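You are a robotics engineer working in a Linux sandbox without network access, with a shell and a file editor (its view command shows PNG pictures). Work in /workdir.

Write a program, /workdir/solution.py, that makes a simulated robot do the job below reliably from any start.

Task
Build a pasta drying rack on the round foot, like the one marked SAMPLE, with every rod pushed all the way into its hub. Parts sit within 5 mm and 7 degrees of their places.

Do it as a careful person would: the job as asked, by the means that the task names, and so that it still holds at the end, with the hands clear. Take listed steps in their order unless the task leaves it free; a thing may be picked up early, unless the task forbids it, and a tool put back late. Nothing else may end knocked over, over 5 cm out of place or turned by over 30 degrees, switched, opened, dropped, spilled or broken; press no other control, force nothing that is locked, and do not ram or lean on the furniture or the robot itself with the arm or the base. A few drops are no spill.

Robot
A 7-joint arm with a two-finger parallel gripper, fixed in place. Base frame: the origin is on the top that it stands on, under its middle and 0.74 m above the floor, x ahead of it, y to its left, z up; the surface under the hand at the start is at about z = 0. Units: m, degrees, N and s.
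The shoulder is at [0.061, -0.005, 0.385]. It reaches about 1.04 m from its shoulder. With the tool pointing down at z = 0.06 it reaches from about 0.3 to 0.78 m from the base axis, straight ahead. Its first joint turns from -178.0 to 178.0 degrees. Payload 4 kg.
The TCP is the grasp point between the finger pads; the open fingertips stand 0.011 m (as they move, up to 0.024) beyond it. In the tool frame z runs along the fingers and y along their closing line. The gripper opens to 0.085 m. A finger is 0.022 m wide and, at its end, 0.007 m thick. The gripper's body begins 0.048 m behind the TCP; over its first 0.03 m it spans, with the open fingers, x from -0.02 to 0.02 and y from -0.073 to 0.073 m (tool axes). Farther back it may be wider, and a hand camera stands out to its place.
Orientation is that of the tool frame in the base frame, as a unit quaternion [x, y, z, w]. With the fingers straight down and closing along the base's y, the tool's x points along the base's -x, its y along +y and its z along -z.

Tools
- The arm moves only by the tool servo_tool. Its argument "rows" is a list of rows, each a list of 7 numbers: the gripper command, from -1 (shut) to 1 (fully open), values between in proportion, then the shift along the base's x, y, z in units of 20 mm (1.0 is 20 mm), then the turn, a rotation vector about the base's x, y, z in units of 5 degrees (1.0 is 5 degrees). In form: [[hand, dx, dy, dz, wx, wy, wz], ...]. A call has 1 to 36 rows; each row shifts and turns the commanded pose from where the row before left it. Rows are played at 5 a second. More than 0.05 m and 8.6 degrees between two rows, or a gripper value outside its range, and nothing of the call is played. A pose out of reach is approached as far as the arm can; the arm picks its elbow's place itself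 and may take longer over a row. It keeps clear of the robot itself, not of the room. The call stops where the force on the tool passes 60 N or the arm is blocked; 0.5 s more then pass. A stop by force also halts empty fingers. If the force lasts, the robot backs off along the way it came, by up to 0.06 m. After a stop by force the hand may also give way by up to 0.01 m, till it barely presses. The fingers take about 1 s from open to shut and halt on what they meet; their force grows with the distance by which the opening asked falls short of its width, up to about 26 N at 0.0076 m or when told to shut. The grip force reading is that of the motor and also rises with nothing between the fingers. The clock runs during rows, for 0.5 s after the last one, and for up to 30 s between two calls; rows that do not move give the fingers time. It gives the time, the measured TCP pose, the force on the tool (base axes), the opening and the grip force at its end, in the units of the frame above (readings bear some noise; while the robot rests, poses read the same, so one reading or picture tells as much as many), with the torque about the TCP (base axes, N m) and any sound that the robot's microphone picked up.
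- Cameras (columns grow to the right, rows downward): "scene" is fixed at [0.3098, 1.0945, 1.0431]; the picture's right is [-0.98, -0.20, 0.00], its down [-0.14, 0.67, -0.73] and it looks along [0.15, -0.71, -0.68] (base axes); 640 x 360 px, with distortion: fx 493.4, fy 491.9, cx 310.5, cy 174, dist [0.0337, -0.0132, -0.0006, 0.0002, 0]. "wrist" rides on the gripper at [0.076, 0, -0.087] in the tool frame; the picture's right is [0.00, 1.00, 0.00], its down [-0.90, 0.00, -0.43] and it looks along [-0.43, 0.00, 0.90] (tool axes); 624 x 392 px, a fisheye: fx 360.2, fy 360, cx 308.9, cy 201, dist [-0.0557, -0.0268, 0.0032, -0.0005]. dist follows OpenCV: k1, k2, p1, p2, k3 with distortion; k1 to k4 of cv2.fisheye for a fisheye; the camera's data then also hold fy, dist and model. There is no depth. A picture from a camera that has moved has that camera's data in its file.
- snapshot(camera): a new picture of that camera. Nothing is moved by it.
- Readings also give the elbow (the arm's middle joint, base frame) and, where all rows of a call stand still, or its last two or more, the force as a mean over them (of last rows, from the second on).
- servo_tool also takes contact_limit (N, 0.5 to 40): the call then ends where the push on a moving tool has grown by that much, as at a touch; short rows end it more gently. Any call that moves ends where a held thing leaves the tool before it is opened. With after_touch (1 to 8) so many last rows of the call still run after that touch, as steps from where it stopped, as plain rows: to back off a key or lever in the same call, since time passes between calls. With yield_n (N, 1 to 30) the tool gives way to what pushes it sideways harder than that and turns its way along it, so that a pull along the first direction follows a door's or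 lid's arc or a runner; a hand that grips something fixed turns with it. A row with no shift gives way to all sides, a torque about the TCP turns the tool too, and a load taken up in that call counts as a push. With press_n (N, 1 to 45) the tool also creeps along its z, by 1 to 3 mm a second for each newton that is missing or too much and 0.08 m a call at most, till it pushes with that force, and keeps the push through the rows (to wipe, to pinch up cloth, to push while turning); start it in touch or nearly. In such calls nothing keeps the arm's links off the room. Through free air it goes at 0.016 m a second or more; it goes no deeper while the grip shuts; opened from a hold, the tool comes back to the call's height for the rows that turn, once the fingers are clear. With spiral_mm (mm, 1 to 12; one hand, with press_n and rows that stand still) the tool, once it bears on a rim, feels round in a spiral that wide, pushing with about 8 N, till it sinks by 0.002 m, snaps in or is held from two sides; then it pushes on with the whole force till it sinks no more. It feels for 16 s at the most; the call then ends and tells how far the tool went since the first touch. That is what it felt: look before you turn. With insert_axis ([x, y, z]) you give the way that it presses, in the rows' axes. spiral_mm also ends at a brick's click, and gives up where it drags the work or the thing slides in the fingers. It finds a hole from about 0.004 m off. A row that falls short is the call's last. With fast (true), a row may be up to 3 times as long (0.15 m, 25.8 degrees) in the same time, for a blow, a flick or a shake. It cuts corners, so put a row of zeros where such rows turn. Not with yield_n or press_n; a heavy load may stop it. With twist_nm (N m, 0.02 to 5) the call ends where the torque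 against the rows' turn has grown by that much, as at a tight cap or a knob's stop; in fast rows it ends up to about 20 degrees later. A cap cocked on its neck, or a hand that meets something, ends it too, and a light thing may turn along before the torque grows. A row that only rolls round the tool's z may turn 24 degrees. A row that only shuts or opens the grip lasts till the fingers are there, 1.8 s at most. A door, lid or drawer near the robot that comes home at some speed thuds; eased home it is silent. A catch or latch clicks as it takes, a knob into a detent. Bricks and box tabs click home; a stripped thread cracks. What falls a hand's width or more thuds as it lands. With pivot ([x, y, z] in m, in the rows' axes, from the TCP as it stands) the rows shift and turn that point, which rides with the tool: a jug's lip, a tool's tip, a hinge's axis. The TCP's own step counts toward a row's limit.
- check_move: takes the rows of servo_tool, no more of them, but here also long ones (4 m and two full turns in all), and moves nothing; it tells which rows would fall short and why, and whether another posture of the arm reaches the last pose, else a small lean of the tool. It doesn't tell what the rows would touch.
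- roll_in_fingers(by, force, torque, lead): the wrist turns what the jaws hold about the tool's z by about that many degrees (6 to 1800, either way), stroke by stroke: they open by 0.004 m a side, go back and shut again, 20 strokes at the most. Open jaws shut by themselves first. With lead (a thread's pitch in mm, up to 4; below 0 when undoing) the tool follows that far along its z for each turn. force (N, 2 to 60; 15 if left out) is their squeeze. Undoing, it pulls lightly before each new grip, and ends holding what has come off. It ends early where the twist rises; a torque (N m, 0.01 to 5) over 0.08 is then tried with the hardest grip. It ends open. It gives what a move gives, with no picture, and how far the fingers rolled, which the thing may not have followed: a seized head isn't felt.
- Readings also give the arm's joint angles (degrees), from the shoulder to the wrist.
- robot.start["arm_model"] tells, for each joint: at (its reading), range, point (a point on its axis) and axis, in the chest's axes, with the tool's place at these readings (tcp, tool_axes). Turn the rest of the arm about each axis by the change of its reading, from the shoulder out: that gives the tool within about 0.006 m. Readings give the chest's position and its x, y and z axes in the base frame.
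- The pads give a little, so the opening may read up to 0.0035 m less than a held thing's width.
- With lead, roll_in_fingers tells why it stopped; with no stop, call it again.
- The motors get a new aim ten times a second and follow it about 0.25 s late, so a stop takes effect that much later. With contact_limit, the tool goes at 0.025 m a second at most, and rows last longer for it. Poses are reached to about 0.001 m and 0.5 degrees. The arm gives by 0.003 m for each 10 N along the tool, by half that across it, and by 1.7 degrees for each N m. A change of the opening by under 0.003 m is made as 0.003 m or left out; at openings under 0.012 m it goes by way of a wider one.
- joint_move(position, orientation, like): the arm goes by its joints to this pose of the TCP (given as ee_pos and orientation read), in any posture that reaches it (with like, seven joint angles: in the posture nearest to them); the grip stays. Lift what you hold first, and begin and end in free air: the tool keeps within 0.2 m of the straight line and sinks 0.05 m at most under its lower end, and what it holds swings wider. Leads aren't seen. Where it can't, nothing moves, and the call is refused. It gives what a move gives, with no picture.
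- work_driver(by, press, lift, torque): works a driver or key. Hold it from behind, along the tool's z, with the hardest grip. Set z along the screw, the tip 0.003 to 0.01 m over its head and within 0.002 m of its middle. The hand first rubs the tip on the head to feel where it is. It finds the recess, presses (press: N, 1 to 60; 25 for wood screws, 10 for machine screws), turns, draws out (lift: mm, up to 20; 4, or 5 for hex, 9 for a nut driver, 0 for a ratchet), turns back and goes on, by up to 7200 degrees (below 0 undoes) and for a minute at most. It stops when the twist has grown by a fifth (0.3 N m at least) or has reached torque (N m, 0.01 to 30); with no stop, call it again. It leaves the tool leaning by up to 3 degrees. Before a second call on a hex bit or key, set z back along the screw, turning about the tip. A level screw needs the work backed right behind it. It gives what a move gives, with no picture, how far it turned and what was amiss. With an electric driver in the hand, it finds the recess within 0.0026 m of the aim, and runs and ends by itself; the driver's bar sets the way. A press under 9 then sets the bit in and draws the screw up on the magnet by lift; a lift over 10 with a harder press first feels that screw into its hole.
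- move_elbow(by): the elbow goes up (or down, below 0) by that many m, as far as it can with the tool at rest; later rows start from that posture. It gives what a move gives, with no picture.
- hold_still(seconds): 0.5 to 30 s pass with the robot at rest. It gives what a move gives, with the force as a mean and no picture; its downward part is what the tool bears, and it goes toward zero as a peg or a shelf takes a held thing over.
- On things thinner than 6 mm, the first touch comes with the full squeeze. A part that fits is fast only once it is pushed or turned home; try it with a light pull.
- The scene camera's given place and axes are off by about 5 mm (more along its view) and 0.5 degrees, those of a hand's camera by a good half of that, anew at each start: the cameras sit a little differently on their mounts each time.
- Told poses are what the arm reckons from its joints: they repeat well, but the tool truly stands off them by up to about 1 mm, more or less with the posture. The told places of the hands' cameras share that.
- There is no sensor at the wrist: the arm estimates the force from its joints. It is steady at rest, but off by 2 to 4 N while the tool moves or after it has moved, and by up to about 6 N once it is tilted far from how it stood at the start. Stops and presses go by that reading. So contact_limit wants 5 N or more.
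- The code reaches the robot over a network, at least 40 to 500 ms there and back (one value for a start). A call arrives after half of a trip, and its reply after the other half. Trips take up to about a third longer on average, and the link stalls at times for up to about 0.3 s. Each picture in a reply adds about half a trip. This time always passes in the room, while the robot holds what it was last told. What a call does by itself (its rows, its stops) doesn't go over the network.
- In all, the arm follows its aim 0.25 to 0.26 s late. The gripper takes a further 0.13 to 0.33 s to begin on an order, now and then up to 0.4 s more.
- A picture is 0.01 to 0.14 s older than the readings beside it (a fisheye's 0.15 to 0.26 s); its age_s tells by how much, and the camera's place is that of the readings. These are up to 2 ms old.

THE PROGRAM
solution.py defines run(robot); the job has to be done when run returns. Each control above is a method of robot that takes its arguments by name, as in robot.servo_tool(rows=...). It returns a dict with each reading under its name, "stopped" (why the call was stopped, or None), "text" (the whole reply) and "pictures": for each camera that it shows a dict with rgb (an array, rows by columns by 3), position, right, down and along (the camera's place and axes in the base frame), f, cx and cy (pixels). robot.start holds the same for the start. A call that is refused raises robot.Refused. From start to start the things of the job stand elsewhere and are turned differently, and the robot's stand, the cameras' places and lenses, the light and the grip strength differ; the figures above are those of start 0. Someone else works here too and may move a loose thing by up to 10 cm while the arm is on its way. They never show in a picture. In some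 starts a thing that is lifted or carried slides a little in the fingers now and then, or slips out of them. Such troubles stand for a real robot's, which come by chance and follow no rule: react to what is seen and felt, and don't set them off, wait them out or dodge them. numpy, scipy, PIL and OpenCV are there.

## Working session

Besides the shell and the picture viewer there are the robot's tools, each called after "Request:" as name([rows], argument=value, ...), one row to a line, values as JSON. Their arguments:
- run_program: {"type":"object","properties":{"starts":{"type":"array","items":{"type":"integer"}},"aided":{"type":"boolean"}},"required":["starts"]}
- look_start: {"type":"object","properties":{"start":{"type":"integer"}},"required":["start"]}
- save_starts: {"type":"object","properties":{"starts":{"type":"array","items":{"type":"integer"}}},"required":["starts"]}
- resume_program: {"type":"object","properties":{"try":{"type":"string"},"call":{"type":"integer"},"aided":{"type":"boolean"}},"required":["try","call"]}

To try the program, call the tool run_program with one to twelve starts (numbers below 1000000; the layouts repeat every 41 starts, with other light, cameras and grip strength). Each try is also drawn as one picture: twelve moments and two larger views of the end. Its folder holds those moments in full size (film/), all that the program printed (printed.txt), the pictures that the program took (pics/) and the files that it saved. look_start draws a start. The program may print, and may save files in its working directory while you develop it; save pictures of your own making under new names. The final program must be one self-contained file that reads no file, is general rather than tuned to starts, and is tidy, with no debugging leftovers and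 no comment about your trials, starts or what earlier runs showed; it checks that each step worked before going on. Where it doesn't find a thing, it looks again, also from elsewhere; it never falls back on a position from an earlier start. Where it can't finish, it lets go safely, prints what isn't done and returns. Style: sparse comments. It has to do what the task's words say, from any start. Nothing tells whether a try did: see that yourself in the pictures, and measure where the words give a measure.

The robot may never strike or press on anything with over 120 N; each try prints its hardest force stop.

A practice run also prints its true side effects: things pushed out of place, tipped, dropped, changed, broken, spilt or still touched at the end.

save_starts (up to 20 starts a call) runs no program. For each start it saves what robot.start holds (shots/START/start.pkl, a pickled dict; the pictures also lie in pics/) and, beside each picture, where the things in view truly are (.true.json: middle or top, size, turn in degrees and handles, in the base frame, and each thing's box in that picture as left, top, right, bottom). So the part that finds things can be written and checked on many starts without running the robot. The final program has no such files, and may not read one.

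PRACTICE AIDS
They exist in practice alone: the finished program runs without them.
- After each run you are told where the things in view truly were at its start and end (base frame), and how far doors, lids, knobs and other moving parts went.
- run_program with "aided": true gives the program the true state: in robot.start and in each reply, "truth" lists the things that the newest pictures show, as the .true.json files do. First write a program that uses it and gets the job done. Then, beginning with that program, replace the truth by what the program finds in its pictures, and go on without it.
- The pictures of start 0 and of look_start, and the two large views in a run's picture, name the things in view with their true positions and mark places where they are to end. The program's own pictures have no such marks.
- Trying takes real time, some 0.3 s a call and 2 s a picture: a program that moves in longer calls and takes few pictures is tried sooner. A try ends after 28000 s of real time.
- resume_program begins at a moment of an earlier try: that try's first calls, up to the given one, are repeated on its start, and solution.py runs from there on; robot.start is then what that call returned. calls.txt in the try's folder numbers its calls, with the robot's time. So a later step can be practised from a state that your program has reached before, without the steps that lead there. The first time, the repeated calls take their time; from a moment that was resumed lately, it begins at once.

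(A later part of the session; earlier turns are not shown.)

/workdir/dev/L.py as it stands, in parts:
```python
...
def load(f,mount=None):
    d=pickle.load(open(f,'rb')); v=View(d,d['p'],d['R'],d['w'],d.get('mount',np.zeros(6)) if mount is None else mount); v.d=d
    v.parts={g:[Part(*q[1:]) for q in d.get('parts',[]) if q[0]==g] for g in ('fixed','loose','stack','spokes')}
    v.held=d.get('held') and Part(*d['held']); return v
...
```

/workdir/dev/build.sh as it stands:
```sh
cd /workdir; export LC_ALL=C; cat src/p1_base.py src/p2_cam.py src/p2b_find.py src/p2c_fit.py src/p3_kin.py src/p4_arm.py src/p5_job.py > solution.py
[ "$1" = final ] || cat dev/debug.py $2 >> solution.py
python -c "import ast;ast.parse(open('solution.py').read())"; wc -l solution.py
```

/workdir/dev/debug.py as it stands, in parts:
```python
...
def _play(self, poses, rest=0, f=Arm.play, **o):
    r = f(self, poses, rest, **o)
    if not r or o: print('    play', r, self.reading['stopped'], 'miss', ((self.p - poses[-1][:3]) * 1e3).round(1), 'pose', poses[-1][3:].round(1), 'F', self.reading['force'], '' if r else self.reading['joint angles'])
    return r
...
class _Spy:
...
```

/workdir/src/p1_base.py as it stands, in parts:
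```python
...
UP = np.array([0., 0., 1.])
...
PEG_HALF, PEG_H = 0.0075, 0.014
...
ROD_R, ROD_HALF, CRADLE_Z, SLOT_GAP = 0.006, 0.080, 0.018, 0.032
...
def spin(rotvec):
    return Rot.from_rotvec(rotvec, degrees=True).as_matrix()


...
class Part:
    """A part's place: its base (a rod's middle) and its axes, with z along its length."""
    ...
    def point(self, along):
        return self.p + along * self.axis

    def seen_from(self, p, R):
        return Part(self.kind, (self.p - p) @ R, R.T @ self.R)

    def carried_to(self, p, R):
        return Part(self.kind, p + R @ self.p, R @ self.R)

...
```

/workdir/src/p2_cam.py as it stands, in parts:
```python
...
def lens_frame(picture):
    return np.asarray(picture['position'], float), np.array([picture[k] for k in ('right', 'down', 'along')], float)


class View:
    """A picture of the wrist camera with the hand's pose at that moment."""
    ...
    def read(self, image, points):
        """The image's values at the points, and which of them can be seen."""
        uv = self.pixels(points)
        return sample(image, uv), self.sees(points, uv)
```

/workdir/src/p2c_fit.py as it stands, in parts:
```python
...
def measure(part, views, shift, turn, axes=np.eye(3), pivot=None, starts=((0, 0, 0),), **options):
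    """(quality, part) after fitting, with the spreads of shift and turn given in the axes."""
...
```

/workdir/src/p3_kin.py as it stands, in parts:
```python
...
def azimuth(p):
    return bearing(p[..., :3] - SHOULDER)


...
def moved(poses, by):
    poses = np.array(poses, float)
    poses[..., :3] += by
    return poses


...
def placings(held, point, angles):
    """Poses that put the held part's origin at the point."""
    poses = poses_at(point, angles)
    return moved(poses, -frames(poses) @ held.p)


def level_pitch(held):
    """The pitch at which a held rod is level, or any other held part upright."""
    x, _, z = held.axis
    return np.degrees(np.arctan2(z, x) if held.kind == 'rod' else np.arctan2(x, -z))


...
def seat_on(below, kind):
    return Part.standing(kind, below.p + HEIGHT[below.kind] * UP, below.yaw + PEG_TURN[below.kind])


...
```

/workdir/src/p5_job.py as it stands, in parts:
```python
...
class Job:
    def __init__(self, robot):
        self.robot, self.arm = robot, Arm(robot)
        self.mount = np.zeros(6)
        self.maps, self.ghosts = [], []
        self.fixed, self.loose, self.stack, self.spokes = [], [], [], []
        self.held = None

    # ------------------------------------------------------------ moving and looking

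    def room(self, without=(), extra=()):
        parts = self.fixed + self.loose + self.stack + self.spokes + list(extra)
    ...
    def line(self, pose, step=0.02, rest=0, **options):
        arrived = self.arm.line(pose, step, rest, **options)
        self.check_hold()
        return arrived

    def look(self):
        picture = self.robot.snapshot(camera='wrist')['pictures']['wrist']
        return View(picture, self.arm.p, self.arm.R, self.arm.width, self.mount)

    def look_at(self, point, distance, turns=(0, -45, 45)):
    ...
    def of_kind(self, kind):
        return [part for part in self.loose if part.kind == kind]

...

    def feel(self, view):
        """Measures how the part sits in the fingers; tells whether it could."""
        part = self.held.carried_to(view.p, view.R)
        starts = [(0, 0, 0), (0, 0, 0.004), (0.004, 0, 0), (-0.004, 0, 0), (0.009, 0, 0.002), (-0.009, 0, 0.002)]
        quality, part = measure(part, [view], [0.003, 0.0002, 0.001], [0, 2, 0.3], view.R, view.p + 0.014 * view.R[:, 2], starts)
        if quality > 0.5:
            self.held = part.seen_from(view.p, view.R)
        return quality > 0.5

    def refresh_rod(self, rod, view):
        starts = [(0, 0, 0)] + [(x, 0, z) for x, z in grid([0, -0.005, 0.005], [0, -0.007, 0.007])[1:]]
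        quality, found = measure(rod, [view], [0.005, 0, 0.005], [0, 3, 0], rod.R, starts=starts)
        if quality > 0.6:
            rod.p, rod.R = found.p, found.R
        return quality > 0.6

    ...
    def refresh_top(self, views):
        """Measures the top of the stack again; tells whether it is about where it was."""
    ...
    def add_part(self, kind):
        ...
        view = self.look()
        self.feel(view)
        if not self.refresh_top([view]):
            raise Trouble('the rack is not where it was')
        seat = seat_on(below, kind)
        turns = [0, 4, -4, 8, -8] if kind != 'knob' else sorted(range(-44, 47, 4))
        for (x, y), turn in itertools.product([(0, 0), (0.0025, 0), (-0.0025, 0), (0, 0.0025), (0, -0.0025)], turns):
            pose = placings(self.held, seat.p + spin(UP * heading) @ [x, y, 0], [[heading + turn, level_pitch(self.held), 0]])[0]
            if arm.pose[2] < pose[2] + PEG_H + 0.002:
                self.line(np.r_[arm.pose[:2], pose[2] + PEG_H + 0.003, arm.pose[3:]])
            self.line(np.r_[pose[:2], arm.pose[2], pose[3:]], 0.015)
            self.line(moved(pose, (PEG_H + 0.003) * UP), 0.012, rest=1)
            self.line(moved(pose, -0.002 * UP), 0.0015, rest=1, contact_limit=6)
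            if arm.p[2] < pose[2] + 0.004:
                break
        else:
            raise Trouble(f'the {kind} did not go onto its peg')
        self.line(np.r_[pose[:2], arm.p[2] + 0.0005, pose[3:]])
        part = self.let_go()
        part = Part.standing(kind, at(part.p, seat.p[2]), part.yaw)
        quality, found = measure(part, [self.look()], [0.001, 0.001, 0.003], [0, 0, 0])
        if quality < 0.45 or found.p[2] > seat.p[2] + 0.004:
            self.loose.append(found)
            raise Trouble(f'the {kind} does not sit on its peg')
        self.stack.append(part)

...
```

```bash
cd /workdir; grep "play False" runs/017_start3/printed.txt | sed 's/stopped.*got//' | cut -c1-150; grep -n -i "post\|F \|force" runs/007_start3/printed.txt | cut -c1-200 | sed -n 1,40p
```

```text
    play False  miss [-0.1  0.  10.4] pose [ 6.4 -0.5  0. ] F [-1.1, -1.5, -1.1] [-7.7, 25.2, -4.0, 115.6, 2.7, 39.8, 8.1]
    play False  miss [-0.   0.4 10.5] pose [10.4 -0.5  0. ] F [0.0, -1.5, -0.4] [-8.3, 25.2, -5.0, 115.6, 3.6, 39.8, 11.5]
    play False  miss [ 0.1  0.4 10.4] pose [ 2.4 -0.5  0. ] F [0.2, -0.6, 0.1] [-6.9, 25.2, -3.0, 115.6, 2.1, 39.8, 5.1]
    play False  miss [-0.2 -0.2 10.8] pose [14.4 -0.5  0. ] F [0.0, -0.8, 0.3] [-9.0, 25.2, -5.9, 115.7, 4.2, 39.7, 14.6]
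    play False  miss [ 0.7 -0.1 10.8] pose [-1.6 -0.5  0. ] F [0.4, -1.1, -0.4] [-6.2, 25.2, -1.8, 115.3, 1.2, 40.2, 1.9]
1:go  err [-0.4  0.   0.3] [0. 0. 0.] F [0.4, -1.7, -0.2] w 0.0851 q [-30  41 -64  82  37  79 145] stop None t 1.4 []
4:go  err [ 0.2  0.4 -0.9] [ 0.1 -0.2 -0.1] F [0.1, -1.2, -0.4] w 0.0346 q [ -4  35  12  77  -8  68 -33] stop None t 13.8 []
5:go  err [ 0.2  0.7 -0.6] [-0.  -0.1  0.1] F [-1.0, -0.8, 0.8] w 0.0346 q [ -4  41  12  84  -9  56 -32] stop None t 14.9 []
6:go  err [ 0.1  0.6 -0.7] [-0.2 -0.2  0.1] F [-0.7, -0.5, 0.4] w 0.0346 q [ -5  44  11  86 -10  50 -31] stop None t 16.5 []
8:go  err [-0.3  0.7 -0.1] [-0.1 -0.2  0.1] F [-0.3, -1.6, -2.0] w 0.016 q [ -4  35  13  78  -8  68 -33] stop None t 20.6 []
10:go  err [-0.4  0.3 -0.4] [-0.1 -0.2 -0.2] F [-0.3, -1.8, -0.8] w 0.016 q [ -6  16  -1 109   0  55  10] stop None t 24.4 []
11:go  err [-0.1  0.2 -0.6] [ 0.  -0.1 -0.4] F [0.3, 0.0, -0.2] w 0.016 q [ -6  24  -1 116   1  40  10] stop None t 25.8 []
12:go dn 0.0410 err [ 0.4  0.1 -0.7] [ 0.  -0.2 -0.4] F [0.7, 0.0, -0.5] w 0.016 q [ -6  24  -1 116   1  39  10] stop None t 27.0 []
13:go dn 0.0390 err [ 0.   0.2 -1.2] [ 0.  -0.1 -0.4] F [0.1, 0.2, -0.4] w 0.016 q [ -6  25  -1 117   1  39  10] stop None t 27.9 []
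14:go dn 0.0370 err [ 0.2  0.4 -0.5] [ 0.  -0.1 -0.4] F [-0.2, 0.1, -0.2] w 0.016 q [ -6  25  -1 117   1  38  10] stop None t 28.8 []
15:go dn 0.0350 err [ 0.1  0.1 -1.2] [ 0.  -0.2 -0.4] F [-0.3, -0.1, 0.0] w 0.016 q [ -6  25  -1 117   1  38  10] stop None t 29.8 []
16:go dn 0.0330 err [ 0.   0.3 -1.3] [ 0.  -0.1 -0.4] F [-0.2, -0.1, 0.2] w 0.016 q [ -6  25  -1 117   1  38  10] stop None t 30.7 []
17:go dn 0.0310 err [ 0.   0.6 -0.8] [ 0.  -0.2 -0.4] F [-0.4, -0.4, 0.3] w 0.016 q [ -6  25  -1 117   1  37  10] stop None t 31.6 []
18:go dn 0.0290 err [ 0.2  0.4 -1.6] [ 0.  -0.1 -0.4] F [-0.5, -0.6, 0.4] w 0.016 q [ -6  26  -1 117   1  37   9] stop None t 32.5 []
19:go dn 0.0270 err [ 0.   0.4 -0.6] [ 0.  -0.1 -0.4] F [-0.8, -0.9, 0.3] w 0.016 q [ -6  26  -1 117   1  36   9] stop None t 33.4 []
20:go dn 0.0250 err [ 0.1  0.5 -1.5] [ 0.  -0.1 -0.4] F [-1.1, -0.7, -0.3] w 0.016 q [ -5  26  -1 118   1  36   9] stop None t 34.3 []
21:go dn 0.0230 err [0.3 0.4 0.4] [ 0.  -0.2 -0.4] F [-1.4, -0.7, 2.3] w 0.016 q [ -6  26  -1 118   1  36   9] stop None t 35.2 []
22:go dn 0.0210 err [0.4 0.4 2.4] [ 0.  -0.2 -0.4] F [-2.6, -0.7, 7.8] w 0.016 q [ -6  26  -1 118   1  36  10] stop None t 36.1 []
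24:go  err [-0.5  0.1 -0.2] [ 0.  -0.2 -0.4] F [0.7, -0.2, -1.5] w 0.0338 q [ -6  16  -1 109   0  55  10] stop None t 39.7 []
25:[{'name': 'rack post', 'centre': [0.431, -0.029, 0.107], 'size': [0.04, 0.04, 0.165], 'yaw': -84.0, 'tilt': 0, 'foot_top_z': [0.024, 0.189]}] [{'name': 'round rack foot', 'centre': [0.431, -0.029, 
27:go  err [-0.2  1.1 -0.5] [-0.  -0.3 -0.1] F [-0.5, -0.7, -1.1] w 0.0338 q [ 17  16  -4 110   2  54 -36] stop None t 42.5 []
28:go  err [-0.7 -0.1 -1.1] [-0.  -0.1 -0.1] F [0.0, -1.3, 0.5] w 0.0338 q [ 19  38  -2 122   3  21 -37] stop None t 44.4 []
29:go  err [-0.2 -0.2 -0.7] [-0.  -0.1 -0.1] F [-0.5, -2.2, 0.3] w 0.0338 q [ 19  44  -1 122   3  14 -37] stop None t 46.0 []
31:go  err [-0.4  0.5  0.1] [-0.  -0.2 -0.1] F [-0.3, -1.8, -1.3] w 0.016 q [ 18  15  -3 110   1  55 -35] stop None t 50.2 []
33:go  err [ 0.   0.2 -0.2] [ 0.3 -0.1 -0.1] F [0.2, -0.6, -1.1] w 0.016 q [-10  16  -6 109   2  55  39] stop None t 54.2 []
34:go  err [-0.2  0.1 -0.8] [ 0.3 -0.1 -0.1] F [-0.7, -1.2, -1.0] w 0.016 q [-10  19  -6 113   2  48  39] stop None t 55.2 []
35:go dn 0.1910 err [-0.1  0.1 -0.3] [ 0.4 -0.1 -0.1] F [-0.4, -1.4, -1.0] w 0.016 q [-10  19  -6 113   2  48  39] stop None t 56.4 []
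36:go dn 0.1890 err [-0.2  0.3 -0.5] [ 0.4 -0.1 -0.1] F [-0.3, -1.4, -1.0] w 0.016 q [ -9  20  -6 113   2  48  38] stop None t 57.3 []
37:go dn 0.1870 err [ 0.1  0.2 -0.7] [ 0.4 -0.1 -0.1] F [-0.1, -1.2, -0.7] w 0.016 q [ -9  20  -6 113   2  47  38] stop None t 58.2 []
38:go dn 0.1850 err [ 0.2  0.1 -0.9] [ 0.4 -0.1 -0.1] F [-0.2, -1.2, -0.6] w 0.016 q [ -9  20  -6 113   2  47  38] stop None t 59.1 []
39:go dn 0.1830 err [ 0.6  0.1 -0.3] [ 0.4 -0.1 -0.1] F [0.2, -1.0, -0.1] w 0.016 q [ -9  20  -6 113   2  46  38] stop None t 60.0 []
40:go dn 0.1810 err [ 0.2  0.2 -0.9] [ 0.4 -0.1 -0.1] F [0.2, -1.6, 0.1] w 0.016 q [ -9  20  -6 114   2  46  38] stop None t 60.9 []
41:go dn 0.1790 err [ 0.2  0.  -1. ] [ 0.4 -0.1 -0.1] F [-0.1, -1.4, 0.1] w 0.016 q [ -9  21  -6 114   2  46  38] stop None t 61.8 []
42:go dn 0.1770 err [ 0.2  0.1 -0.4] [ 0.4 -0.1 -0.1] F [0.1, -1.4, 0.1] w 0.016 q [ -9  21  -6 114   2  45  38] stop None t 62.7 []
43:go dn 0.1750 err [ 0.2  0.3 -1.3] [ 0.4 -0.1 -0.1] F [0.2, -1.0, 0.3] w 0.016 q [ -9  21  -6 114   2  45  38] stop None t 63.6 []
44:go dn 0.1730 err [0.4 0.2 0.3] [ 0.3 -0.1 -0.1] F [0.5, -0.6, 2.0] w 0.016 q [ -9  21  -6 114   2  45  38] stop None t 64.6 []
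45:go dn 0.1710 err [0.7 0.2 2.3] [ 0.3 -0.  -0.1] F [-0.6, -0.6, 8.1] w 0.016 q [ -9  21  -6 114   2  45  38] stop None t 65.5 []
47:go  err [-0.2  0.4 -0.2] [ 0.4 -0.2 -0.1] F [-0.2, -1.2, -0.6] w 0.0338 q [-10  14  -6 106   1  60  39] stop None t 68.8 []
48:[{'name': 'rack post', 'centre': [0.431, -0.029, 0.107], 'size': [0.04, 0.04, 0.165], 'yaw': -84.0, 'tilt': 0, 'foot_top_z': [0.024, 0.189]}] [{'name': 'round rack foot', 'centre': [0.431, -0.029, 
```

```bash
cd /workdir; python - <<'E'
s=open('src/p5_job.py').read()
s=s.replace("""        self.held = None

    # ---""","""        self.held = None
        eye, axes = lens_frame(robot.start['pictures']['wrist'])
        self.lens = (eye - self.arm.p) @ self.arm.R, axes @ self.arm.R

    # ---""",1)
s=s.replace("""        return View(picture, self.arm.p, self.arm.R, self.arm.width, self.mount)
""","""        eye, axes = lens_frame(picture)
        R = Rot.from_matrix(axes.T @ self.lens[1]).as_matrix()
        return View(picture, eye - R @ self.lens[0], R, self.arm.width, self.mount)
""")
a=s.index("    def feel("); b=s.index("    def refresh_rod")
s=s[:a]+'''    def feel(self, view):
        """Measures how the part sits in the fingers; tells whether it could."""
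        part, pads = self.held.carried_to(view.p, view.R), view.p + 0.014 * view.R[:, 2]
        starts = [(0, 0, 0), (0, 0, 0.005), (0.005, 0, 0), (-0.005, 0, 0), (0.01, 0, 0.002), (-0.01, 0, 0.002),
                  (0, 0, 0.002, 0, 6), (0, 0, 0.002, 0, -6), (0, 0, 0.002, 0, 14), (0, 0, 0.002, 0, -14)]
        quality, found = measure(part, [view], [0.006, 0.0004, 0.005], [0, 6, 0.5], view.R, pads, starts)
        end = ROD_HALF * (part.kind == 'rod')
        if np.linalg.norm(found.point(end) - part.point(end)) < 0.002 and found.axis @ part.axis > np.cos(np.radians(2)):
            found = measure(part, [view], [0.003, 0.0004, 0], [0, 1, 0.5], view.R, pads)[1]
        if quality > 0.55:
            self.held = found.seen_from(view.p, view.R)
        return quality > 0.55

'''+s[b:]
open('src/p5_job.py','w').write(s)
E
cat > dev/restore.py <<'E'

def restore(robot, f):
    j = Job(robot); d = pickle.load(open(f, 'rb')); j.mount = d['mount']; _J[0] = j
    for g in ('fixed', 'loose', 'stack', 'spokes'): setattr(j, g, [Part(*q[1:]) for q in d['parts'] if q[0] == g])
    j.held = d['held'] and Part(*d['held']); j.middle = azimuth((j.stack or j.of_kind('foot'))[0].p)
    import os
    for i in range(7):
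        e = pickle.load(open(os.path.dirname(f) + f'/v{i}.pkl', 'rb')); j.maps.append(View(e, e['p'], e['R'], e['w'], j.mount))
    return j
E
cat dev/restore.py > dev/x.py; cat >> dev/x.py <<'E'
def run(robot):
    j = restore(_Spy(robot), '/workdir/runs/017_start3/v22.pkl'); a = j.arm
    v = j.look(); j.feel(v); j.refresh_top([v]); seat = seat_on(j.stack[0], 'post'); h = seat.yaw
    for x, y in [(0, 0), (-1, 0), (1, 0), (-2, 0), (2, 0), (3, 0), (0, 1), (0, -1), (0, 2), (0, -2), (0, 0)]:
        pose = placings(j.held, seat.p + spin(UP * h) @ [x / 1e3, y / 1e3, 0], [[h, level_pitch(j.held), 0]])[0]
        j.line(np.r_[pose[:2], a.pose[2], pose[3:]], 0.015)
        j.line(moved(pose, 0.018 * UP), 0.012, rest=1); out = []
        for z in (14, 12, 10, 7):
            j.line(moved(pose, z / 1e3 * UP), 0.002, rest=1); out.append((((a.p - pose[:3]) * 1e3).round(1).tolist(), a.reading['force'][2]))
            if a.reading['force'][2] > 6: break
        print(x, y, out)
        j.line(moved(pose, 0.018 * UP), 0.012, rest=1)
    v = j.look(); j.feel(v); j.refresh_top([v])
E
bash dev/build.sh dbg dev/x.py; grep snapshot runs/017_start3/calls.txt | sed -n 24p
```

```text
1314 solution.py
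58 110.5 s snapshot
```

Request:
resume_program(try="runs/017_start3", call=58, aided=true)

```text
start 3: the program ran to its end; ended at 205 s after 79 calls; force stops 0; side effects: dryer post is still touched; picture: runs/018_start3/film.png
truly, at the start (base frame, m): round rack foot middle [0.431, -0.029, 0.02], turned 96.0 degrees; rack post middle [0.585, -0.102, 0.083], turned -140.0 degrees; rack hub middle [0.623, 0.016, 0.031], turned 21.0 degrees; drying rod middle [0.592, -0.419, 0.018], turned 106.0 degrees; drying rod middle [0.584, -0.39, 0.018], turned 106.0 degrees; drying rod middle [0.575, -0.359, 0.018], turned 106.0 degrees; drying rod middle [0.566, -0.329, 0.018], turned 106.0 degrees; rack hub middle [0.407, 0.127, 0.031], turned 136.0 degrees; drying rod middle [0.557, -0.298, 0.018], turned 106.0 degrees; drying rod middle [0.548, -0.267, 0.018], turned 106.0 degrees; drying rod middle [0.571, 0.221, 0.018], turned 107.0 degrees; drying rod middle [0.561, 0.252, 0.018], turned 107.0 degrees; rack hub middle [0.329, 0.325, 0.031], turned -17.0 degrees; drying rod middle [0.552, 0.282, 0.018], turned 107.0 degrees; drying rod middle [0.542, 0.313, 0.018], turned 107.0 degrees; drying rod middle [0.532, 0.343, 0.018], turned 107.0 degrees
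truly, at the end (base frame, m): round rack foot middle [0.43, -0.029, 0.02], turned 96.0 degrees; rack post middle [0.431, -0.03, 0.127], turned -174.0 degrees; rack hub middle [0.623, 0.016, 0.031], turned 21.0 degrees; drying rod middle [0.592, -0.419, 0.018], turned 106.0 degrees; drying rod middle [0.584, -0.39, 0.018], turned 106.0 degrees; drying rod middle [0.575, -0.359, 0.018], turned 106.0 degrees; drying rod middle [0.566, -0.329, 0.018], turned 106.0 degrees; rack hub middle [0.407, 0.127, 0.031], turned 136.0 degrees; drying rod middle [0.557, -0.298, 0.018], turned 106.0 degrees; drying rod middle [0.548, -0.267, 0.018], turned 106.0 degrees; drying rod middle [0.571, 0.221, 0.018], turned 107.0 degrees; drying rod middle [0.561, 0.252, 0.018], turned 107.0 degrees; rack hub middle [0.329, 0.325, 0.031], turned -17.0 degrees; drying rod middle [0.552, 0.282, 0.018], turned 107.0 degrees; drying rod middle [0.542, 0.313, 0.018], turned 107.0 degrees; drying rod middle [0.532, 0.343, 0.018], turned 107.0 degrees
      m [v0] q0.91 post[380.8 -34.6  71.4]y6.9 ax[0.007 0.002 1.   ] d[-1.4  0.  -2.1] tilt 0.2
  feel v0 -> True post[ -0.3  -0.2 178.1]y-0.2 lp=-0.0
      m [v0] q0.91 foot[430.8 -29.3   0. ]y6.4 d[ 0.1 -0.5  0. ] tilt 0.0
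0 0 [([0.8, -0.2, 13.8], -1.0), ([0.1, 0.1, 12.0], -1.4), ([0.1, 0.1, 9.8], -1.3), ([0.0, -0.1, 7.0], -1.2)]
-1 0 [([0.4, 0.3, 14.5], -1.1), ([0.2, 0.2, 12.0], -0.9), ([0.1, 0.1, 9.7], -0.8), ([0.2, 0.1, 7.2], -0.6)]
1 0 [([-0.3, 0.3, 13.8], -1.1), ([0.1, 0.2, 12.3], -1.0), ([-0.1, 0.3, 10.7], 0.2), ([-0.1, -0.5, 6.6], -0.5)]
-2 0 [([0.6, 0.0, 13.9], -1.0), ([0.2, -0.3, 12.3], -0.3), ([0.5, -0.2, 12.3], 5.0), ([0.6, -0.4, 12.6], 13.3)]
2 0 [([-0.3, 0.3, 12.4], -1.5), ([-0.3, -0.3, 11.2], -1.1), ([0.7, 0.4, 10.4], 1.9), ([-0.4, 0.4, 6.6], -1.2)]
3 0 [([0.1, -0.5, 13.4], -1.0), ([-0.2, 0.4, 11.7], -0.9), ([-0.3, 0.4, 10.4], 0.8), ([-0.4, 0.0, 6.6], -0.2)]
0 1 [([-0.1, -0.0, 13.9], -0.4), ([0.1, -0.3, 12.6], -0.6), ([1.0, -0.0, 10.5], 1.3), ([0.0, -0.7, 6.9], -1.0)]
0 -1 [([0.1, -0.1, 13.7], -0.8), ([0.2, -0.1, 12.0], -1.1), ([0.1, 0.3, 10.8], 2.1), ([-0.5, 0.4, 6.1], -2.0)]
0 2 [([0.2, -0.2, 14.5], -2.2), ([0.4, -0.1, 12.2], -1.8), ([0.4, -0.0, 10.4], -0.7), ([-0.1, -0.2, 6.6], -2.0)]
0 -2 [([-0.3, -0.2, 13.9], -1.0), ([-0.5, 0.1, 12.5], 0.0), ([0.6, 0.4, 12.6], 4.8), ([1.2, -0.5, 12.5], 12.8)]
0 0 [([0.0, 0.3, 12.6], -1.4), ([-0.3, 0.1, 11.3], -1.6), ([-0.3, 0.1, 10.4], 1.2), ([-0.6, 0.1, 5.7], -1.1)]
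      m [v1] q0.72 post[427.9 -30.2  39.3]y6.5 ax[0.013 0.001 1.   ] d[-2.8 -0.5 -2.9] tilt 0.5
  feel v1 -> True post[ -3.2  -0.1 181. ]y-0.2 ax[ 0.009  0.001 -1.   ] lp=0.5
      m [v1] q0.90 foot[429.2 -29.2   0. ]y6.4 d[-1.6  0.1  0. ] tilt 0.0
```

```bash
cd /workdir; python - <<'E'
s=open('src/p5_job.py').read()
s=s.replace("""        end = ROD_HALF * (part.kind == 'rod')
        if np.linalg.norm(found.point(end) - part.point(end)) < 0.002 and""","""        end, doubt = ROD_HALF * (part.kind == 'rod'), 0.004 if part.kind == 'post' else 0.002
        if np.linalg.norm(found.point(end) - part.point(end)) < doubt and""")
s=s.replace("""            if arm.pose[2] < pose[2] + PEG_H + 0.002:
                self.line(np.r_[arm.pose[:2], pose[2] + PEG_H + 0.003, arm.pose[3:]])
""","""            if arm.pose[2] < pose[2] + 0.018:
                self.line(np.r_[arm.pose[:2], pose[2] + 0.019, arm.pose[3:]])
""")
s=s.replace("moved(pose, (PEG_H + 0.003) * UP), 0.012, rest=1)","moved(pose, 0.018 * UP), 0.012, rest=1)")
s=s.replace("""self.line(moved(pose, -0.002 * UP), 0.0015, rest=1, contact_limit=6)
            if arm.p[2] < pose[2] + 0.004:""","""self.line(moved(pose, -0.002 * UP), 0.0015, rest=1, contact_limit=13)
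            if arm.p[2] < pose[2] + 0.006:""")
s=s.replace("found.p[2] > seat.p[2] + 0.004:","found.p[2] > seat.p[2] + 0.006:")
open('src/p5_job.py','w').write(s)
s=open('dev/debug.py').read()
s=s.replace("self.reading['stopped'], 'miss'","str(self.reading['stopped'])[:50], 'miss'")
open('dev/debug.py','w').write(s)
E
bash dev/build.sh
```

```text
1292 solution.py
```

Request:
run_program(starts=[3,10,6,14], aided=true)

```text
start 3: the program ran to its end; ended at 173 s after 93 calls; force stops 0; side effects: none; picture: runs/019_start3/film.png
truly, at the start (base frame, m): round rack foot middle [0.431, -0.029, 0.02], turned 96.0 degrees; rack post middle [0.585, -0.102, 0.083], turned -140.0 degrees; rack hub middle [0.623, 0.016, 0.031], turned 21.0 degrees; drying rod middle [0.592, -0.419, 0.018], turned 106.0 degrees; drying rod middle [0.584, -0.39, 0.018], turned 106.0 degrees; drying rod middle [0.575, -0.359, 0.018], turned 106.0 degrees; drying rod middle [0.566, -0.329, 0.018], turned 106.0 degrees; rack hub middle [0.407, 0.127, 0.031], turned 136.0 degrees; drying rod middle [0.557, -0.298, 0.018], turned 106.0 degrees; drying rod middle [0.548, -0.267, 0.018], turned 106.0 degrees; drying rod middle [0.571, 0.221, 0.018], turned 107.0 degrees; drying rod middle [0.561, 0.252, 0.018], turned 107.0 degrees; rack hub middle [0.329, 0.325, 0.031], turned -17.0 degrees; drying rod middle [0.552, 0.282, 0.018], turned 107.0 degrees; drying rod middle [0.542, 0.313, 0.018], turned 107.0 degrees; drying rod middle [0.532, 0.343, 0.018], turned 107.0 degrees
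truly, at the end (base frame, m): round rack foot middle [0.431, -0.029, 0.02], turned 95.0 degrees; rack post middle [0.431, -0.029, 0.107], turned -175.0 degrees; rack hub middle [0.623, 0.016, 0.031], turned 21.0 degrees; drying rod middle [0.592, -0.42, 0.018], turned 106.0 degrees; drying rod middle [0.584, -0.391, 0.018], turned 106.0 degrees; drying rod middle [0.575, -0.361, 0.018], turned 106.0 degrees; drying rod middle [0.566, -0.33, 0.018], turned 106.0 degrees; rack hub middle [0.431, -0.029, 0.205], turned -175.0 degrees; drying rod middle [0.557, -0.299, 0.018], turned 106.0 degrees; drying rod middle [0.572, -0.145, 0.006], turned 152.0 degrees; drying rod middle [0.571, 0.221, 0.018], turned 107.0 degrees; drying rod middle [0.561, 0.252, 0.018], turned 107.0 degrees; rack hub middle [0.329, 0.325, 0.031], turned -17.0 degrees; drying rod middle [0.552, 0.282, 0.018], turned 107.0 degrees; drying rod middle [0.542, 0.313, 0.018], turned 107.0 degrees; drying rod middle [0.532, 0.343, 0.018], turned 107.0 degrees
hub[ 7.1  0.  72.6]y30.2 ax[-0.129 -0.002 -0.992]
      m [v26] q0.95 hub[409.9 126.3  75.3]y-44.5 ax[ 0.007 -0.002  1.   ] d[ 0.6 -0.2 -0.1] tilt 0.3
      m [v26] q0.95 hub[409.9 126.2  75.2]y-44.5 ax[ 0.006 -0.002  1.   ] d[ 0.6 -0.2 -0.1] tilt 0.3
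  feel v26 -> True hub[ 7.7  0.1 72.6]y30.2 ax[-0.125 -0.002 -0.992] lp=-7.2
      m [v27] q0.97 hub[390.5 -57.7 219.5]y5.3 ax[0.003 0.004 1.   ] d[-0.1 -0.  -0. ] tilt 0.0
      m [v27] q0.95 hub[390.5 -57.7 219.5]y5.3 ax[0.003 0.004 1.   ] d[-0.1  0.   0. ] tilt 0.0
  feel v27 -> True hub[ 7.6  0.  72.6]y30.2 ax[-0.124 -0.002 -0.992] lp=-7.1
      m [v27] q0.78 post[431.2 -28.9  24.5]y5.1 d[-0.2 -0.2 -0. ] tilt 0.0
    play True None miss [0.2 0.2 1.5] pose [35.1 -7.1  0. ] F [-0.3, -0.8, 3.2] 
  let_go -> hub[431.9 -29.6 174.5]y5.3 pose=[ 0.439 -0.023  0.317 35.097 -7.111  0.   ] q=[-6.9, 19.8, -8.7, 100.5, 7.6, 66.0, 30.4]
      m [v28] q0.95 hub[431.1 -28.9 173.8]y5.3 d[-0.8  0.6 -0.7] tilt 0.0
> add_rod 0 t=157
      m [v29] q1.00 rod[ 547.5 -267.2   18. ]y15.7 d[-2.7  1.5 -0. ] tilt 0.7
    play True None miss [ 0.5 -0.8  0.1] pose [ 15.7   0.  -10. ] F [-0.5, -0.7, 0.6] 
  pick rod[ 547.5 -267.2   18. ]y15.7 f -> None w=0.0118 pose=[  0.566  -0.259   0.033  15.742   0.    -10.   ] q=[-21.5, 59.0, 2.9, 87.8, 11.2, 27.1, 29.0] rod[-20.3   0.   15.1]y0.1 ax[1.    0.003 0.006]
      m [v30] q0.96 rod[ 547.4 -263.3   93.2]y15.8 d[ 1.   0.3 -0.3] tilt 0.8
      m [v30] q0.98 rod[ 547.4 -263.2   93.5]y15.6 d[ 1.   0.3 -0. ] tilt 0.1
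  feel v30 -> True rod[-19.3  -0.   15.2]y0.2 ax[1.    0.003 0.005] lp=0.3
    play False stopped in row 7: the held thing left the tool; th miss [ 119.9 -171.7  -49.7] pose [-174.7    0.3  -20. ] F [-0.5, -0.5, -0.3] [-7.5, 45.8, 13.1, 73.1, 2.8, 62.3, -2.8]
Traceback (most recent call last):
  File "solution.py", line 1290, in run
    try: f(_Spy(robot))
         ~^^^^^^^^^^^^^
  File "solution.py", line 1237, in run
    Job(robot).build()
    ~~~~~~~~~~~~~~~~^^
  File "solution.py", line 1231, in build
    self.add_rod(hole)
    ~~~~~~~~~~~~^^^^^^
  File "solution.py", line 1254, in g
    r = f(self, *a, **k)
  File "solution.py", line 1193, in add_rod
    self.go(pose_at(*SIGHT))
    ~~~~~~~^^^^^^^^^^^^^^^^^
  File "solution.py", line 783, in go
    self.check_hold()
    ~~~~~~~~~~~~~~~^^
  File "solution.py", line 778, in check_hold
    raise Trouble(f'the {self.held.kind} slipped out of the fingers')
<run_path>.Trouble: the rod slipped out of the fingers

END 173.2 pics 31

start 10: the program ran to its end; ended at 1419 s after 942 calls; force stops 0; side effects: dryer knob is still touched; picture: runs/019_start10/film.png
truly, at the start (base frame, m): round rack foot middle [0.412, 0.032, 0.02], turned 4.0 degrees; rack post middle [0.379, -0.125, 0.083], turned 90.0 degrees; rack hub middle [0.569, 0.001, 0.031], turned -137.0 degrees; drying rod middle [0.504, -0.39, 0.018], turned 69.0 degrees; drying rod middle [0.515, -0.361, 0.018], turned 69.0 degrees; drying rod middle [0.526, -0.332, 0.018], turned 69.0 degrees; drying rod middle [0.537, -0.302, 0.018], turned 69.0 degrees; rack hub middle [0.353, 0.19, 0.031], turned -107.0 degrees; drying rod middle [0.549, -0.272, 0.018], turned 69.0 degrees; drying rod middle [0.56, -0.242, 0.018],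 turned 69.0 degrees; drying rod middle [0.545, 0.172, 0.018], turned 94.0 degrees; drying rod middle [0.542, 0.204, 0.018], turned 94.0 degrees; rack hub middle [0.276, 0.35, 0.031], turned 57.0 degrees; drying rod middle [0.54, 0.236, 0.018], turned 94.0 degrees; drying rod middle [0.538, 0.268, 0.018], turned 94.0 degrees; drying rod middle [0.536, 0.3, 0.018], turned 94.0 degrees
truly, at the end (base frame, m): round rack foot middle [0.412, 0.033, 0.02], turned 4.0 degrees; rack post middle [0.412, 0.033, 0.107], turned 5.0 degrees; rack hub middle [0.413, 0.033, 0.205], turned -175.0 degrees; drying rod middle [0.492, -0.007, 0.292], turned -118.0 degrees; drying rod middle [0.334, 0.072, 0.292], turned 65.0 degrees; drying rod middle [0.376, -0.047, 0.292], turned 156.0 degrees; drying rod middle [0.453, 0.112, 0.292], turned -26.0 degrees; rack hub middle [0.413, 0.033, 0.251], turned -145.0 degrees; drying rod middle [0.463, -0.04, 0.246], turned -145.0 degrees; drying rod middle [0.339, -0.016, 0.245], turned 124.0 degrees; drying rod middle [0.501, 0.04, 0.2], turned -85.0 degrees; drying rod middle [0.324, 0.024, 0.2], turned 96.0 degrees; rack hub middle [0.413, 0.033, 0.296], turned -26.0 degrees; drying rod middle [0.409, 0.121, 0.2], turned 1.0 degrees; drying rod middle [0.423, -0.054, 0.2], turned -172.0 degrees; drying rod middle [0.485, 0.084, 0.246], turned -55.0 degrees
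4.7, 3.2, 65.2, 85.1]
    play False stopped in row 10: the force on the tool changed b miss [ 0.6 -0.2 14.6] pose [98.  -0.3  0. ] F [-1.2, 3.8, 4.1] [-7.0, 10.6, -14.8, 104.7, 3.3, 65.2, 88.9]
    play False stopped in row 10: the force on the tool changed b miss [ 0.2  0.2 14.2] pose [102.   -0.3   0. ] F [0.8, 2.4, 2.9] [-7.4, 10.6, -15.3, 104.7, 3.4, 65.2, 92.8]
    play False stopped in row 10: the force on the tool changed b miss [ 0.3  0.3 14.3] pose [106.   -0.3   0. ] F [-1.1, 2.5, 2.4] [-7.9, 10.6, -15.9, 104.7, 3.4, 65.1, 96.9]
    play False stopped in row 10: the force on the tool changed b miss [ 0.   0.1 14.4] pose [110.   -0.3   0. ] F [0.0, 1.4, 2.6] [-8.4, 10.4, -16.4, 105.0, 3.5, 64.8, 100.9]
    play False stopped in row 9: the force on the tool changed by miss [ 0.6  0.1 14.3] pose [114.   -0.3   0. ] F [1.3, 2.5, 2.5] [-8.8, 10.5, -16.8, 104.8, 3.6, 64.8, 104.7]
    play False stopped in row 11: the force on the tool changed b miss [ 0.4 -0.2 12.8] pose [118.   -0.3   0. ] F [1.1, 2.1, 1.8] [-8.8, 10.9, -17.4, 104.8, 4.3, 64.9, 107.8]
    play False stopped in row 11: the force on the tool changed b miss [-0.2 -0.3 12. ] pose [122.   -0.3   0. ] F [0.5, 3.8, 2.0] [-9.8, 10.6, -17.9, 105.3, 3.7, 64.3, 112.9]
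    play False stopped in row 15: the force on the tool changed b miss [0.7 0.1 8.6] pose [126.   -0.3   0. ] F [-1.3, 3.9, 3.2] [-10.1, 11.1, -18.4, 105.4, 4.0, 64.0, 116.3]
    play False stopped in row 11: the force on the tool changed b miss [ 0.1  0.  12. ] pose [130.   -0.3   0. ] F [-0.7, 2.0, 2.9] [-10.5, 10.7, -18.9, 105.3, 4.1, 64.2, 119.9]
    play False stopped in row 11: the force on the tool changed b miss [ 0.7  0.2 14.1] pose [134.   -0.3   0. ] F [0.0, 0.6, 1.4] [-11.0, 10.9, -19.5, 104.7, 4.1, 65.0, 124.5]
    play False stopped in row 10: the force on the tool changed b miss [ 0.3  0.  14.1] pose [138.   -0.3   0. ] F [-0.3, 2.5, 2.6] [-11.5, 10.8, -19.9, 104.8, 4.2, 65.0, 127.8]
Traceback (most recent call last):
  File "solution.py", line 1290, in run
    try: f(_Spy(robot))
         ~^^^^^^^^^^^^^
  File "solution.py", line 1237, in run
    Job(robot).build()
    ~~~~~~~~~~~~~~~~^^
  File "solution.py", line 1232, in build
    self.add_part('knob')
    ~~~~~~~~~~~~~^^^^^^^^
  File "solution.py", line 1254, in g
    r = f(self, *a, **k)
  File "solution.py", line 1157, in add_part
    raise Trouble(f'the {kind} did not go onto its peg')
<run_path>.Trouble: the knob did not go onto its peg

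END 1418.6 pics 129

start 6: the program ran to its end; ended at 1362 s after 940 calls; force stops 0; side effects: dryer knob is still touched; picture: runs/019_start6/film.png
truly, at the start (base frame, m): round rack foot middle [0.445, 0.338, 0.02], turned -130.0 degrees; rack post middle [0.366, 0.181, 0.083], turned -84.0 degrees; rack hub middle [0.172, 0.261, 0.031], turned 76.0 degrees; drying rod middle [0.679, 0.167, 0.018], turned 125.0 degrees; drying rod middle [0.662, 0.192, 0.018], turned 125.0 degrees; drying rod middle [0.644, 0.218, 0.018], turned 125.0 degrees; drying rod middle [0.626, 0.245, 0.018], turned 125.0 degrees; rack hub middle [0.247, 0.197, 0.031], turned 37.0 degrees; drying rod middle [0.607, 0.271, 0.018], turned 125.0 degrees; drying rod middle [0.589, 0.297, 0.018], turned 125.0 degrees; drying rod middle [0.315, 0.52, 0.018], turned 161.0 degrees; drying rod middle [0.285, 0.53, 0.018], turned 161.0 degrees; rack hub middle [0.1, 0.414, 0.031], turned 145.0 degrees; drying rod middle [0.255, 0.54, 0.018], turned 161.0 degrees; drying rod middle [0.224, 0.551, 0.018], turned 161.0 degrees; drying rod middle [0.194, 0.561, 0.018], turned 161.0 degrees
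truly, at the end (base frame, m): round rack foot middle [0.445, 0.338, 0.02], turned -130.0 degrees; rack post middle [0.446, 0.339, 0.107], turned -40.0 degrees; rack hub middle [0.447, 0.34, 0.251], turned 81.0 degrees; drying rod middle [0.534, 0.324, 0.245], turned -101.0 degrees; drying rod middle [0.36, 0.358, 0.246], turned 78.0 degrees; drying rod middle [0.513, 0.281, 0.2], turned -131.0 degrees; drying rod middle [0.379, 0.396, 0.2], turned 50.0 degrees; rack hub middle [0.446, 0.339, 0.205], turned 51.0 degrees; drying rod middle [0.388, 0.272, 0.2], turned 139.0 degrees; drying rod middle [0.504, 0.406, 0.199], turned -42.0 degrees; drying rod middle [0.465, 0.426, 0.245], turned -13.0 degrees; drying rod middle [0.436, 0.252, 0.246], turned 174.0 degrees; rack hub middle [0.447, 0.34, 0.297], turned -159.0 degrees; drying rod middle [0.414, 0.422, 0.292], turned 22.0 degrees; drying rod middle [0.481, 0.259, 0.292], turned -156.0 degrees; drying rod middle [0.365, 0.308, 0.292], turned 111.0 degrees
5, 62.1]
    play False stopped in row 10: the force on the tool changed b miss [ 0.2 -0.1 15.5] pose [143.4 -29.8   0. ] F [-0.4, -0.6, -0.6] [44.4, 33.4, -24.8, 80.8, 43.0, 79.9, 64.8]
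    play False stopped in row 10: the force on the tool changed b miss [ 0.1  0.3 15.6] pose [147.4 -29.8   0. ] F [0.3, -1.3, -1.1] [43.6, 32.2, -25.7, 83.1, 43.9, 77.7, 67.3]
    play False stopped in row 11: the force on the tool changed b miss [ 0.4 -0.  15.6] pose [151.4 -29.8   0. ] F [0.4, -0.3, 0.1] [42.8, 30.7, -26.5, 86.1, 45.2, 74.5, 69.0]
    play False stopped in row 11: the force on the tool changed b miss [-0.3  0.1 15.5] pose [155.4 -29.8   0. ] F [-0.5, -1.3, -0.4] [41.6, 29.6, -27.5, 87.9, 45.5, 72.4, 72.1]
    play False stopped in row 11: the force on the tool changed b miss [ 0.5 -0.1 15.2] pose [159.4 -29.8   0. ] F [0.5, 0.1, 0.1] [40.0, 28.5, -28.5, 89.9, 46.0, 69.8, 75.5]
    play False stopped in row 11: the force on the tool changed b miss [ 0.1  0.4 14.8] pose [163.4 -29.8   0. ] F [0.6, -1.5, -1.2] [39.0, 27.4, -29.3, 92.1, 46.9, 67.2, 77.9]
    play False stopped in row 11: the force on the tool changed b miss [-0.1  0.3 14.1] pose [167.4 -29.8   0. ] F [-0.2, -0.7, 0.3] [37.9, 26.1, -30.1, 94.8, 48.0, 64.2, 80.2]
    play False stopped in row 14: the force on the tool changed b miss [ 0.5  0.  10.2] pose [171.4 -29.8   0. ] F [-0.4, -0.7, -0.8] [35.9, 25.4, -31.1, 96.6, 48.2, 61.2, 83.8]
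    play False stopped in row 13: the force on the tool changed b miss [ 0.4 -0.1 13.5] pose [175.4 -29.8   0. ] F [0.0, -0.5, -0.3] [34.5, 23.7, -31.8, 99.1, 49.2, 58.0, 86.1]
    play False stopped in row 12: the force on the tool changed b miss [-0.2  0.3 13.8] pose [179.4 -29.8   0. ] F [0.1, -1.3, 0.1] [32.1, 22.9, -33.2, 100.0, 48.2, 55.7, 91.0]
    play False stopped in row 11: the force on the tool changed b miss [-0.3  0.3 14.3] pose [183.4 -29.8   0. ] F [-0.3, -2.3, -0.3] [30.7, 22.0, -34.0, 101.6, 48.8, 53.4, 94.2]
Traceback (most recent call last):
  File "solution.py", line 1290, in run
    try: f(_Spy(robot))
         ~^^^^^^^^^^^^^
  File "solution.py", line 1237, in run
    Job(robot).build()
    ~~~~~~~~~~~~~~~~^^
  File "solution.py", line 1232, in build
    self.add_part('knob')
    ~~~~~~~~~~~~~^^^^^^^^
  File "solution.py", line 1254, in g
    r = f(self, *a, **k)
  File "solution.py", line 1157, in add_part
    raise Trouble(f'the {kind} did not go onto its peg')
<run_path>.Trouble: the knob did not go onto its peg

END 1362.4 pics 128

start 14: the program ran to its end; ended at 218 s after 141 calls; force stops 0; side effects: dryer rod5 is still touched; picture: runs/019_start14/film.png
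truly, at the start (base frame, m): round rack foot middle [0.337, -0.105, 0.02], turned 110.0 degrees; rack post middle [0.619, -0.119, 0.083], turned 25.0 degrees; rack hub middle [0.65, -0.032, 0.031], turned 114.0 degrees; drying rod middle [0.494, -0.406, 0.018], turned 71.0 degrees; drying rod middle [0.503, -0.378, 0.018], turned 71.0 degrees; drying rod middle [0.514, -0.347, 0.018], turned 71.0 degrees; drying rod middle [0.524, -0.317, 0.018], turned 71.0 degrees; rack hub middle [0.526, -0.106, 0.031], turned 175.0 degrees; drying rod middle [0.534, -0.287, 0.018], turned 71.0 degrees; drying rod middle [0.545, -0.256, 0.018], turned 71.0 degrees; drying rod middle [0.557, 0.09, 0.018], turned 74.0 degrees; drying rod middle [0.565, 0.121, 0.018], turned 74.0 degrees; rack hub middle [0.406, 0.294, 0.031], turned -142.0 degrees; drying rod middle [0.574, 0.152, 0.018], turned 74.0 degrees; drying rod middle [0.583, 0.182, 0.018], turned 74.0 degrees; drying rod middle [0.591, 0.213, 0.018], turned 74.0 degrees
truly, at the end (base frame, m): round rack foot middle [0.337, -0.104, 0.02], turned 109.0 degrees; rack post middle [0.335, -0.105, 0.107], turned 19.0 degrees; rack hub middle [0.65, -0.032, 0.031], turned 114.0 degrees; drying rod middle [0.494, -0.406, 0.018], turned 71.0 degrees; drying rod middle [0.503, -0.378, 0.018], turned 71.0 degrees; drying rod middle [0.514, -0.347, 0.018], turned 71.0 degrees; drying rod middle [0.524, -0.317, 0.018], turned 71.0 degrees; rack hub middle [0.331, -0.106, 0.205], turned 109.0 degrees; drying rod middle [0.534, -0.287, 0.018], turned 71.0 degrees; drying rod middle [0.454, -0.065, 0.199], turned -71.0 degrees; drying rod middle [0.557, 0.09, 0.018], turned 74.0 degrees; drying rod middle [0.565, 0.121, 0.018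], turned 74.0 degrees; rack hub middle [0.406, 0.294, 0.031], turned -142.0 degrees; drying rod middle [0.574, 0.152, 0.018], turned 74.0 degrees; drying rod middle [0.583, 0.182, 0.018], turned 74.0 degrees; drying rod middle [0.591, 0.213, 0.018], turned 74.0 degrees
 inf 
      m [v35] q1.00 rod[399.1 -83.2 260.6]y-161.2 d[-1.3 -0.2 -1. ] tilt 2.9
  feel v35 -> True rod[-19.7   0.2  16.5]y0.0 ax[ 0.999  0.001 -0.054] lp=-3.1
      m [v35] q0.91 hub[ 337.6 -103.2  174.5]y18.4 d[-0.2  0.5 -0. ] tilt 0.0
      m [v36] q0.21 hub[ 338.1 -102.6  174.5]y18.4 d[ 0.5  0.6 -0. ] tilt 0.0
  tip_gap -> inf 
      m [v37] q0.94 rod[400.  -82.2 261.3]y-161.1 d[-0.2  0.2 -1.1] tilt 2.0
      m [v37] q0.98 rod[400.3 -82.3 262.4]y-161.4 d[ 0.1  0.1 -0. ] tilt 0.2
  feel v37 -> True rod[-19.9   0.3  16.5]y-0.0 ax[ 0.998 -0.001 -0.057] lp=-3.3
      m [v37] q0.86 hub[ 332.2 -106.8  174.5]y18.4 d[-5.4 -3.6  0. ] tilt 0.0
      m [v38] q1.00 hub[ 329.5 -108.7  174.5]y18.4 d[-2.6 -1.8 -0. ] tilt 0.0
  tip_gap -> 0.0171 
      m [v39] q0.96 rod[394.7 -86.1 260.9]y-161.4 d[-0.3  0.1 -1.2] tilt 2.0
      m [v39] q1.00 rod[395.  -86.2 262. ]y-161.7 d[-0.  0. -0.] tilt 0.1
  feel v39 -> True rod[-19.9   0.3  16.6]y-0.1 ax[ 0.998 -0.001 -0.059] lp=-3.4
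      m [v39] q0.86 hub[ 337.9 -104.1  174.5]y18.4 d[ 5.7  2.7 -0. ] tilt 0.0
      m [v40] q1.00 hub[ 332.5 -106.7  174.5]y18.4 d[-5.4 -2.6 -0. ] tilt 0.0
  tip_gap -> 0.0193 
      m [v41] q1.00 rod[400.1 -83.4 260.6]y-161.4 d[-0.2  0.1 -1.2] tilt 1.6
      m [v41] q0.98 rod[400.3 -83.5 261.8]y-161.7 d[-0. -0. -0.] tilt 0.1
  feel v41 -> True rod[-19.8   0.3  16.6]y-0.1 ax[ 0.998 -0.001 -0.061] lp=-3.5
      m [v41] q0.80 hub[ 332.5 -106.6  174.5]y18.4 d[-5.3 -2.5 -0. ] tilt 0.0
      m [v42] q0.64 hub[ 327.2 -108.3  174.5]y18.4 d[-5.4 -1.7  0. ] tilt 0.0
  tip_gap -> 0.0193 
      m [v43] q0.94 rod[395.4 -85.9 261.2]y-161.0 d[-0.3  0.1 -0.9] tilt 1.8
      m [v43] q0.96 rod[395.7 -86.  262.1]y-161.3 d[-0.   0.  -0.1] tilt 0.2
  feel v43 -> True rod[-19.8   0.4  16.7]y-0.1 ax[ 0.998 -0.002 -0.064] lp=-3.7
      m [v43] q0.86 hub[ 337.6 -104.   174.5]y18.4 d[ 5.1  2.6 -0. ] tilt 0.0
      m [v44] q1.00 hub[ 331.1 -106.1  174.5]y18.4 d[-6.5 -2.1 -0. ] tilt 0.0
  tip_gap -> 0.0207 
Traceback (most recent call last):
  File "solution.py", line 1290, in run
    try: f(_Spy(robot))
         ~^^^^^^^^^^^^^
  File "solution.py", line 1237, in run
    Job(robot).build()
    ~~~~~~~~~~~~~~~~^^
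  File "solution.py", line 1231, in build
    self.add_rod(hole)
    ~~~~~~~~~~~~^^^^^^
  File "solution.py", line 1254, in g
    r = f(self, *a, **k)
  File "solution.py", line 1205, in add_rod
    raise Trouble('a rod did not go into its hole')
<run_path>.Trouble: a rod did not go into its hole

END 218.0 pics 45
```

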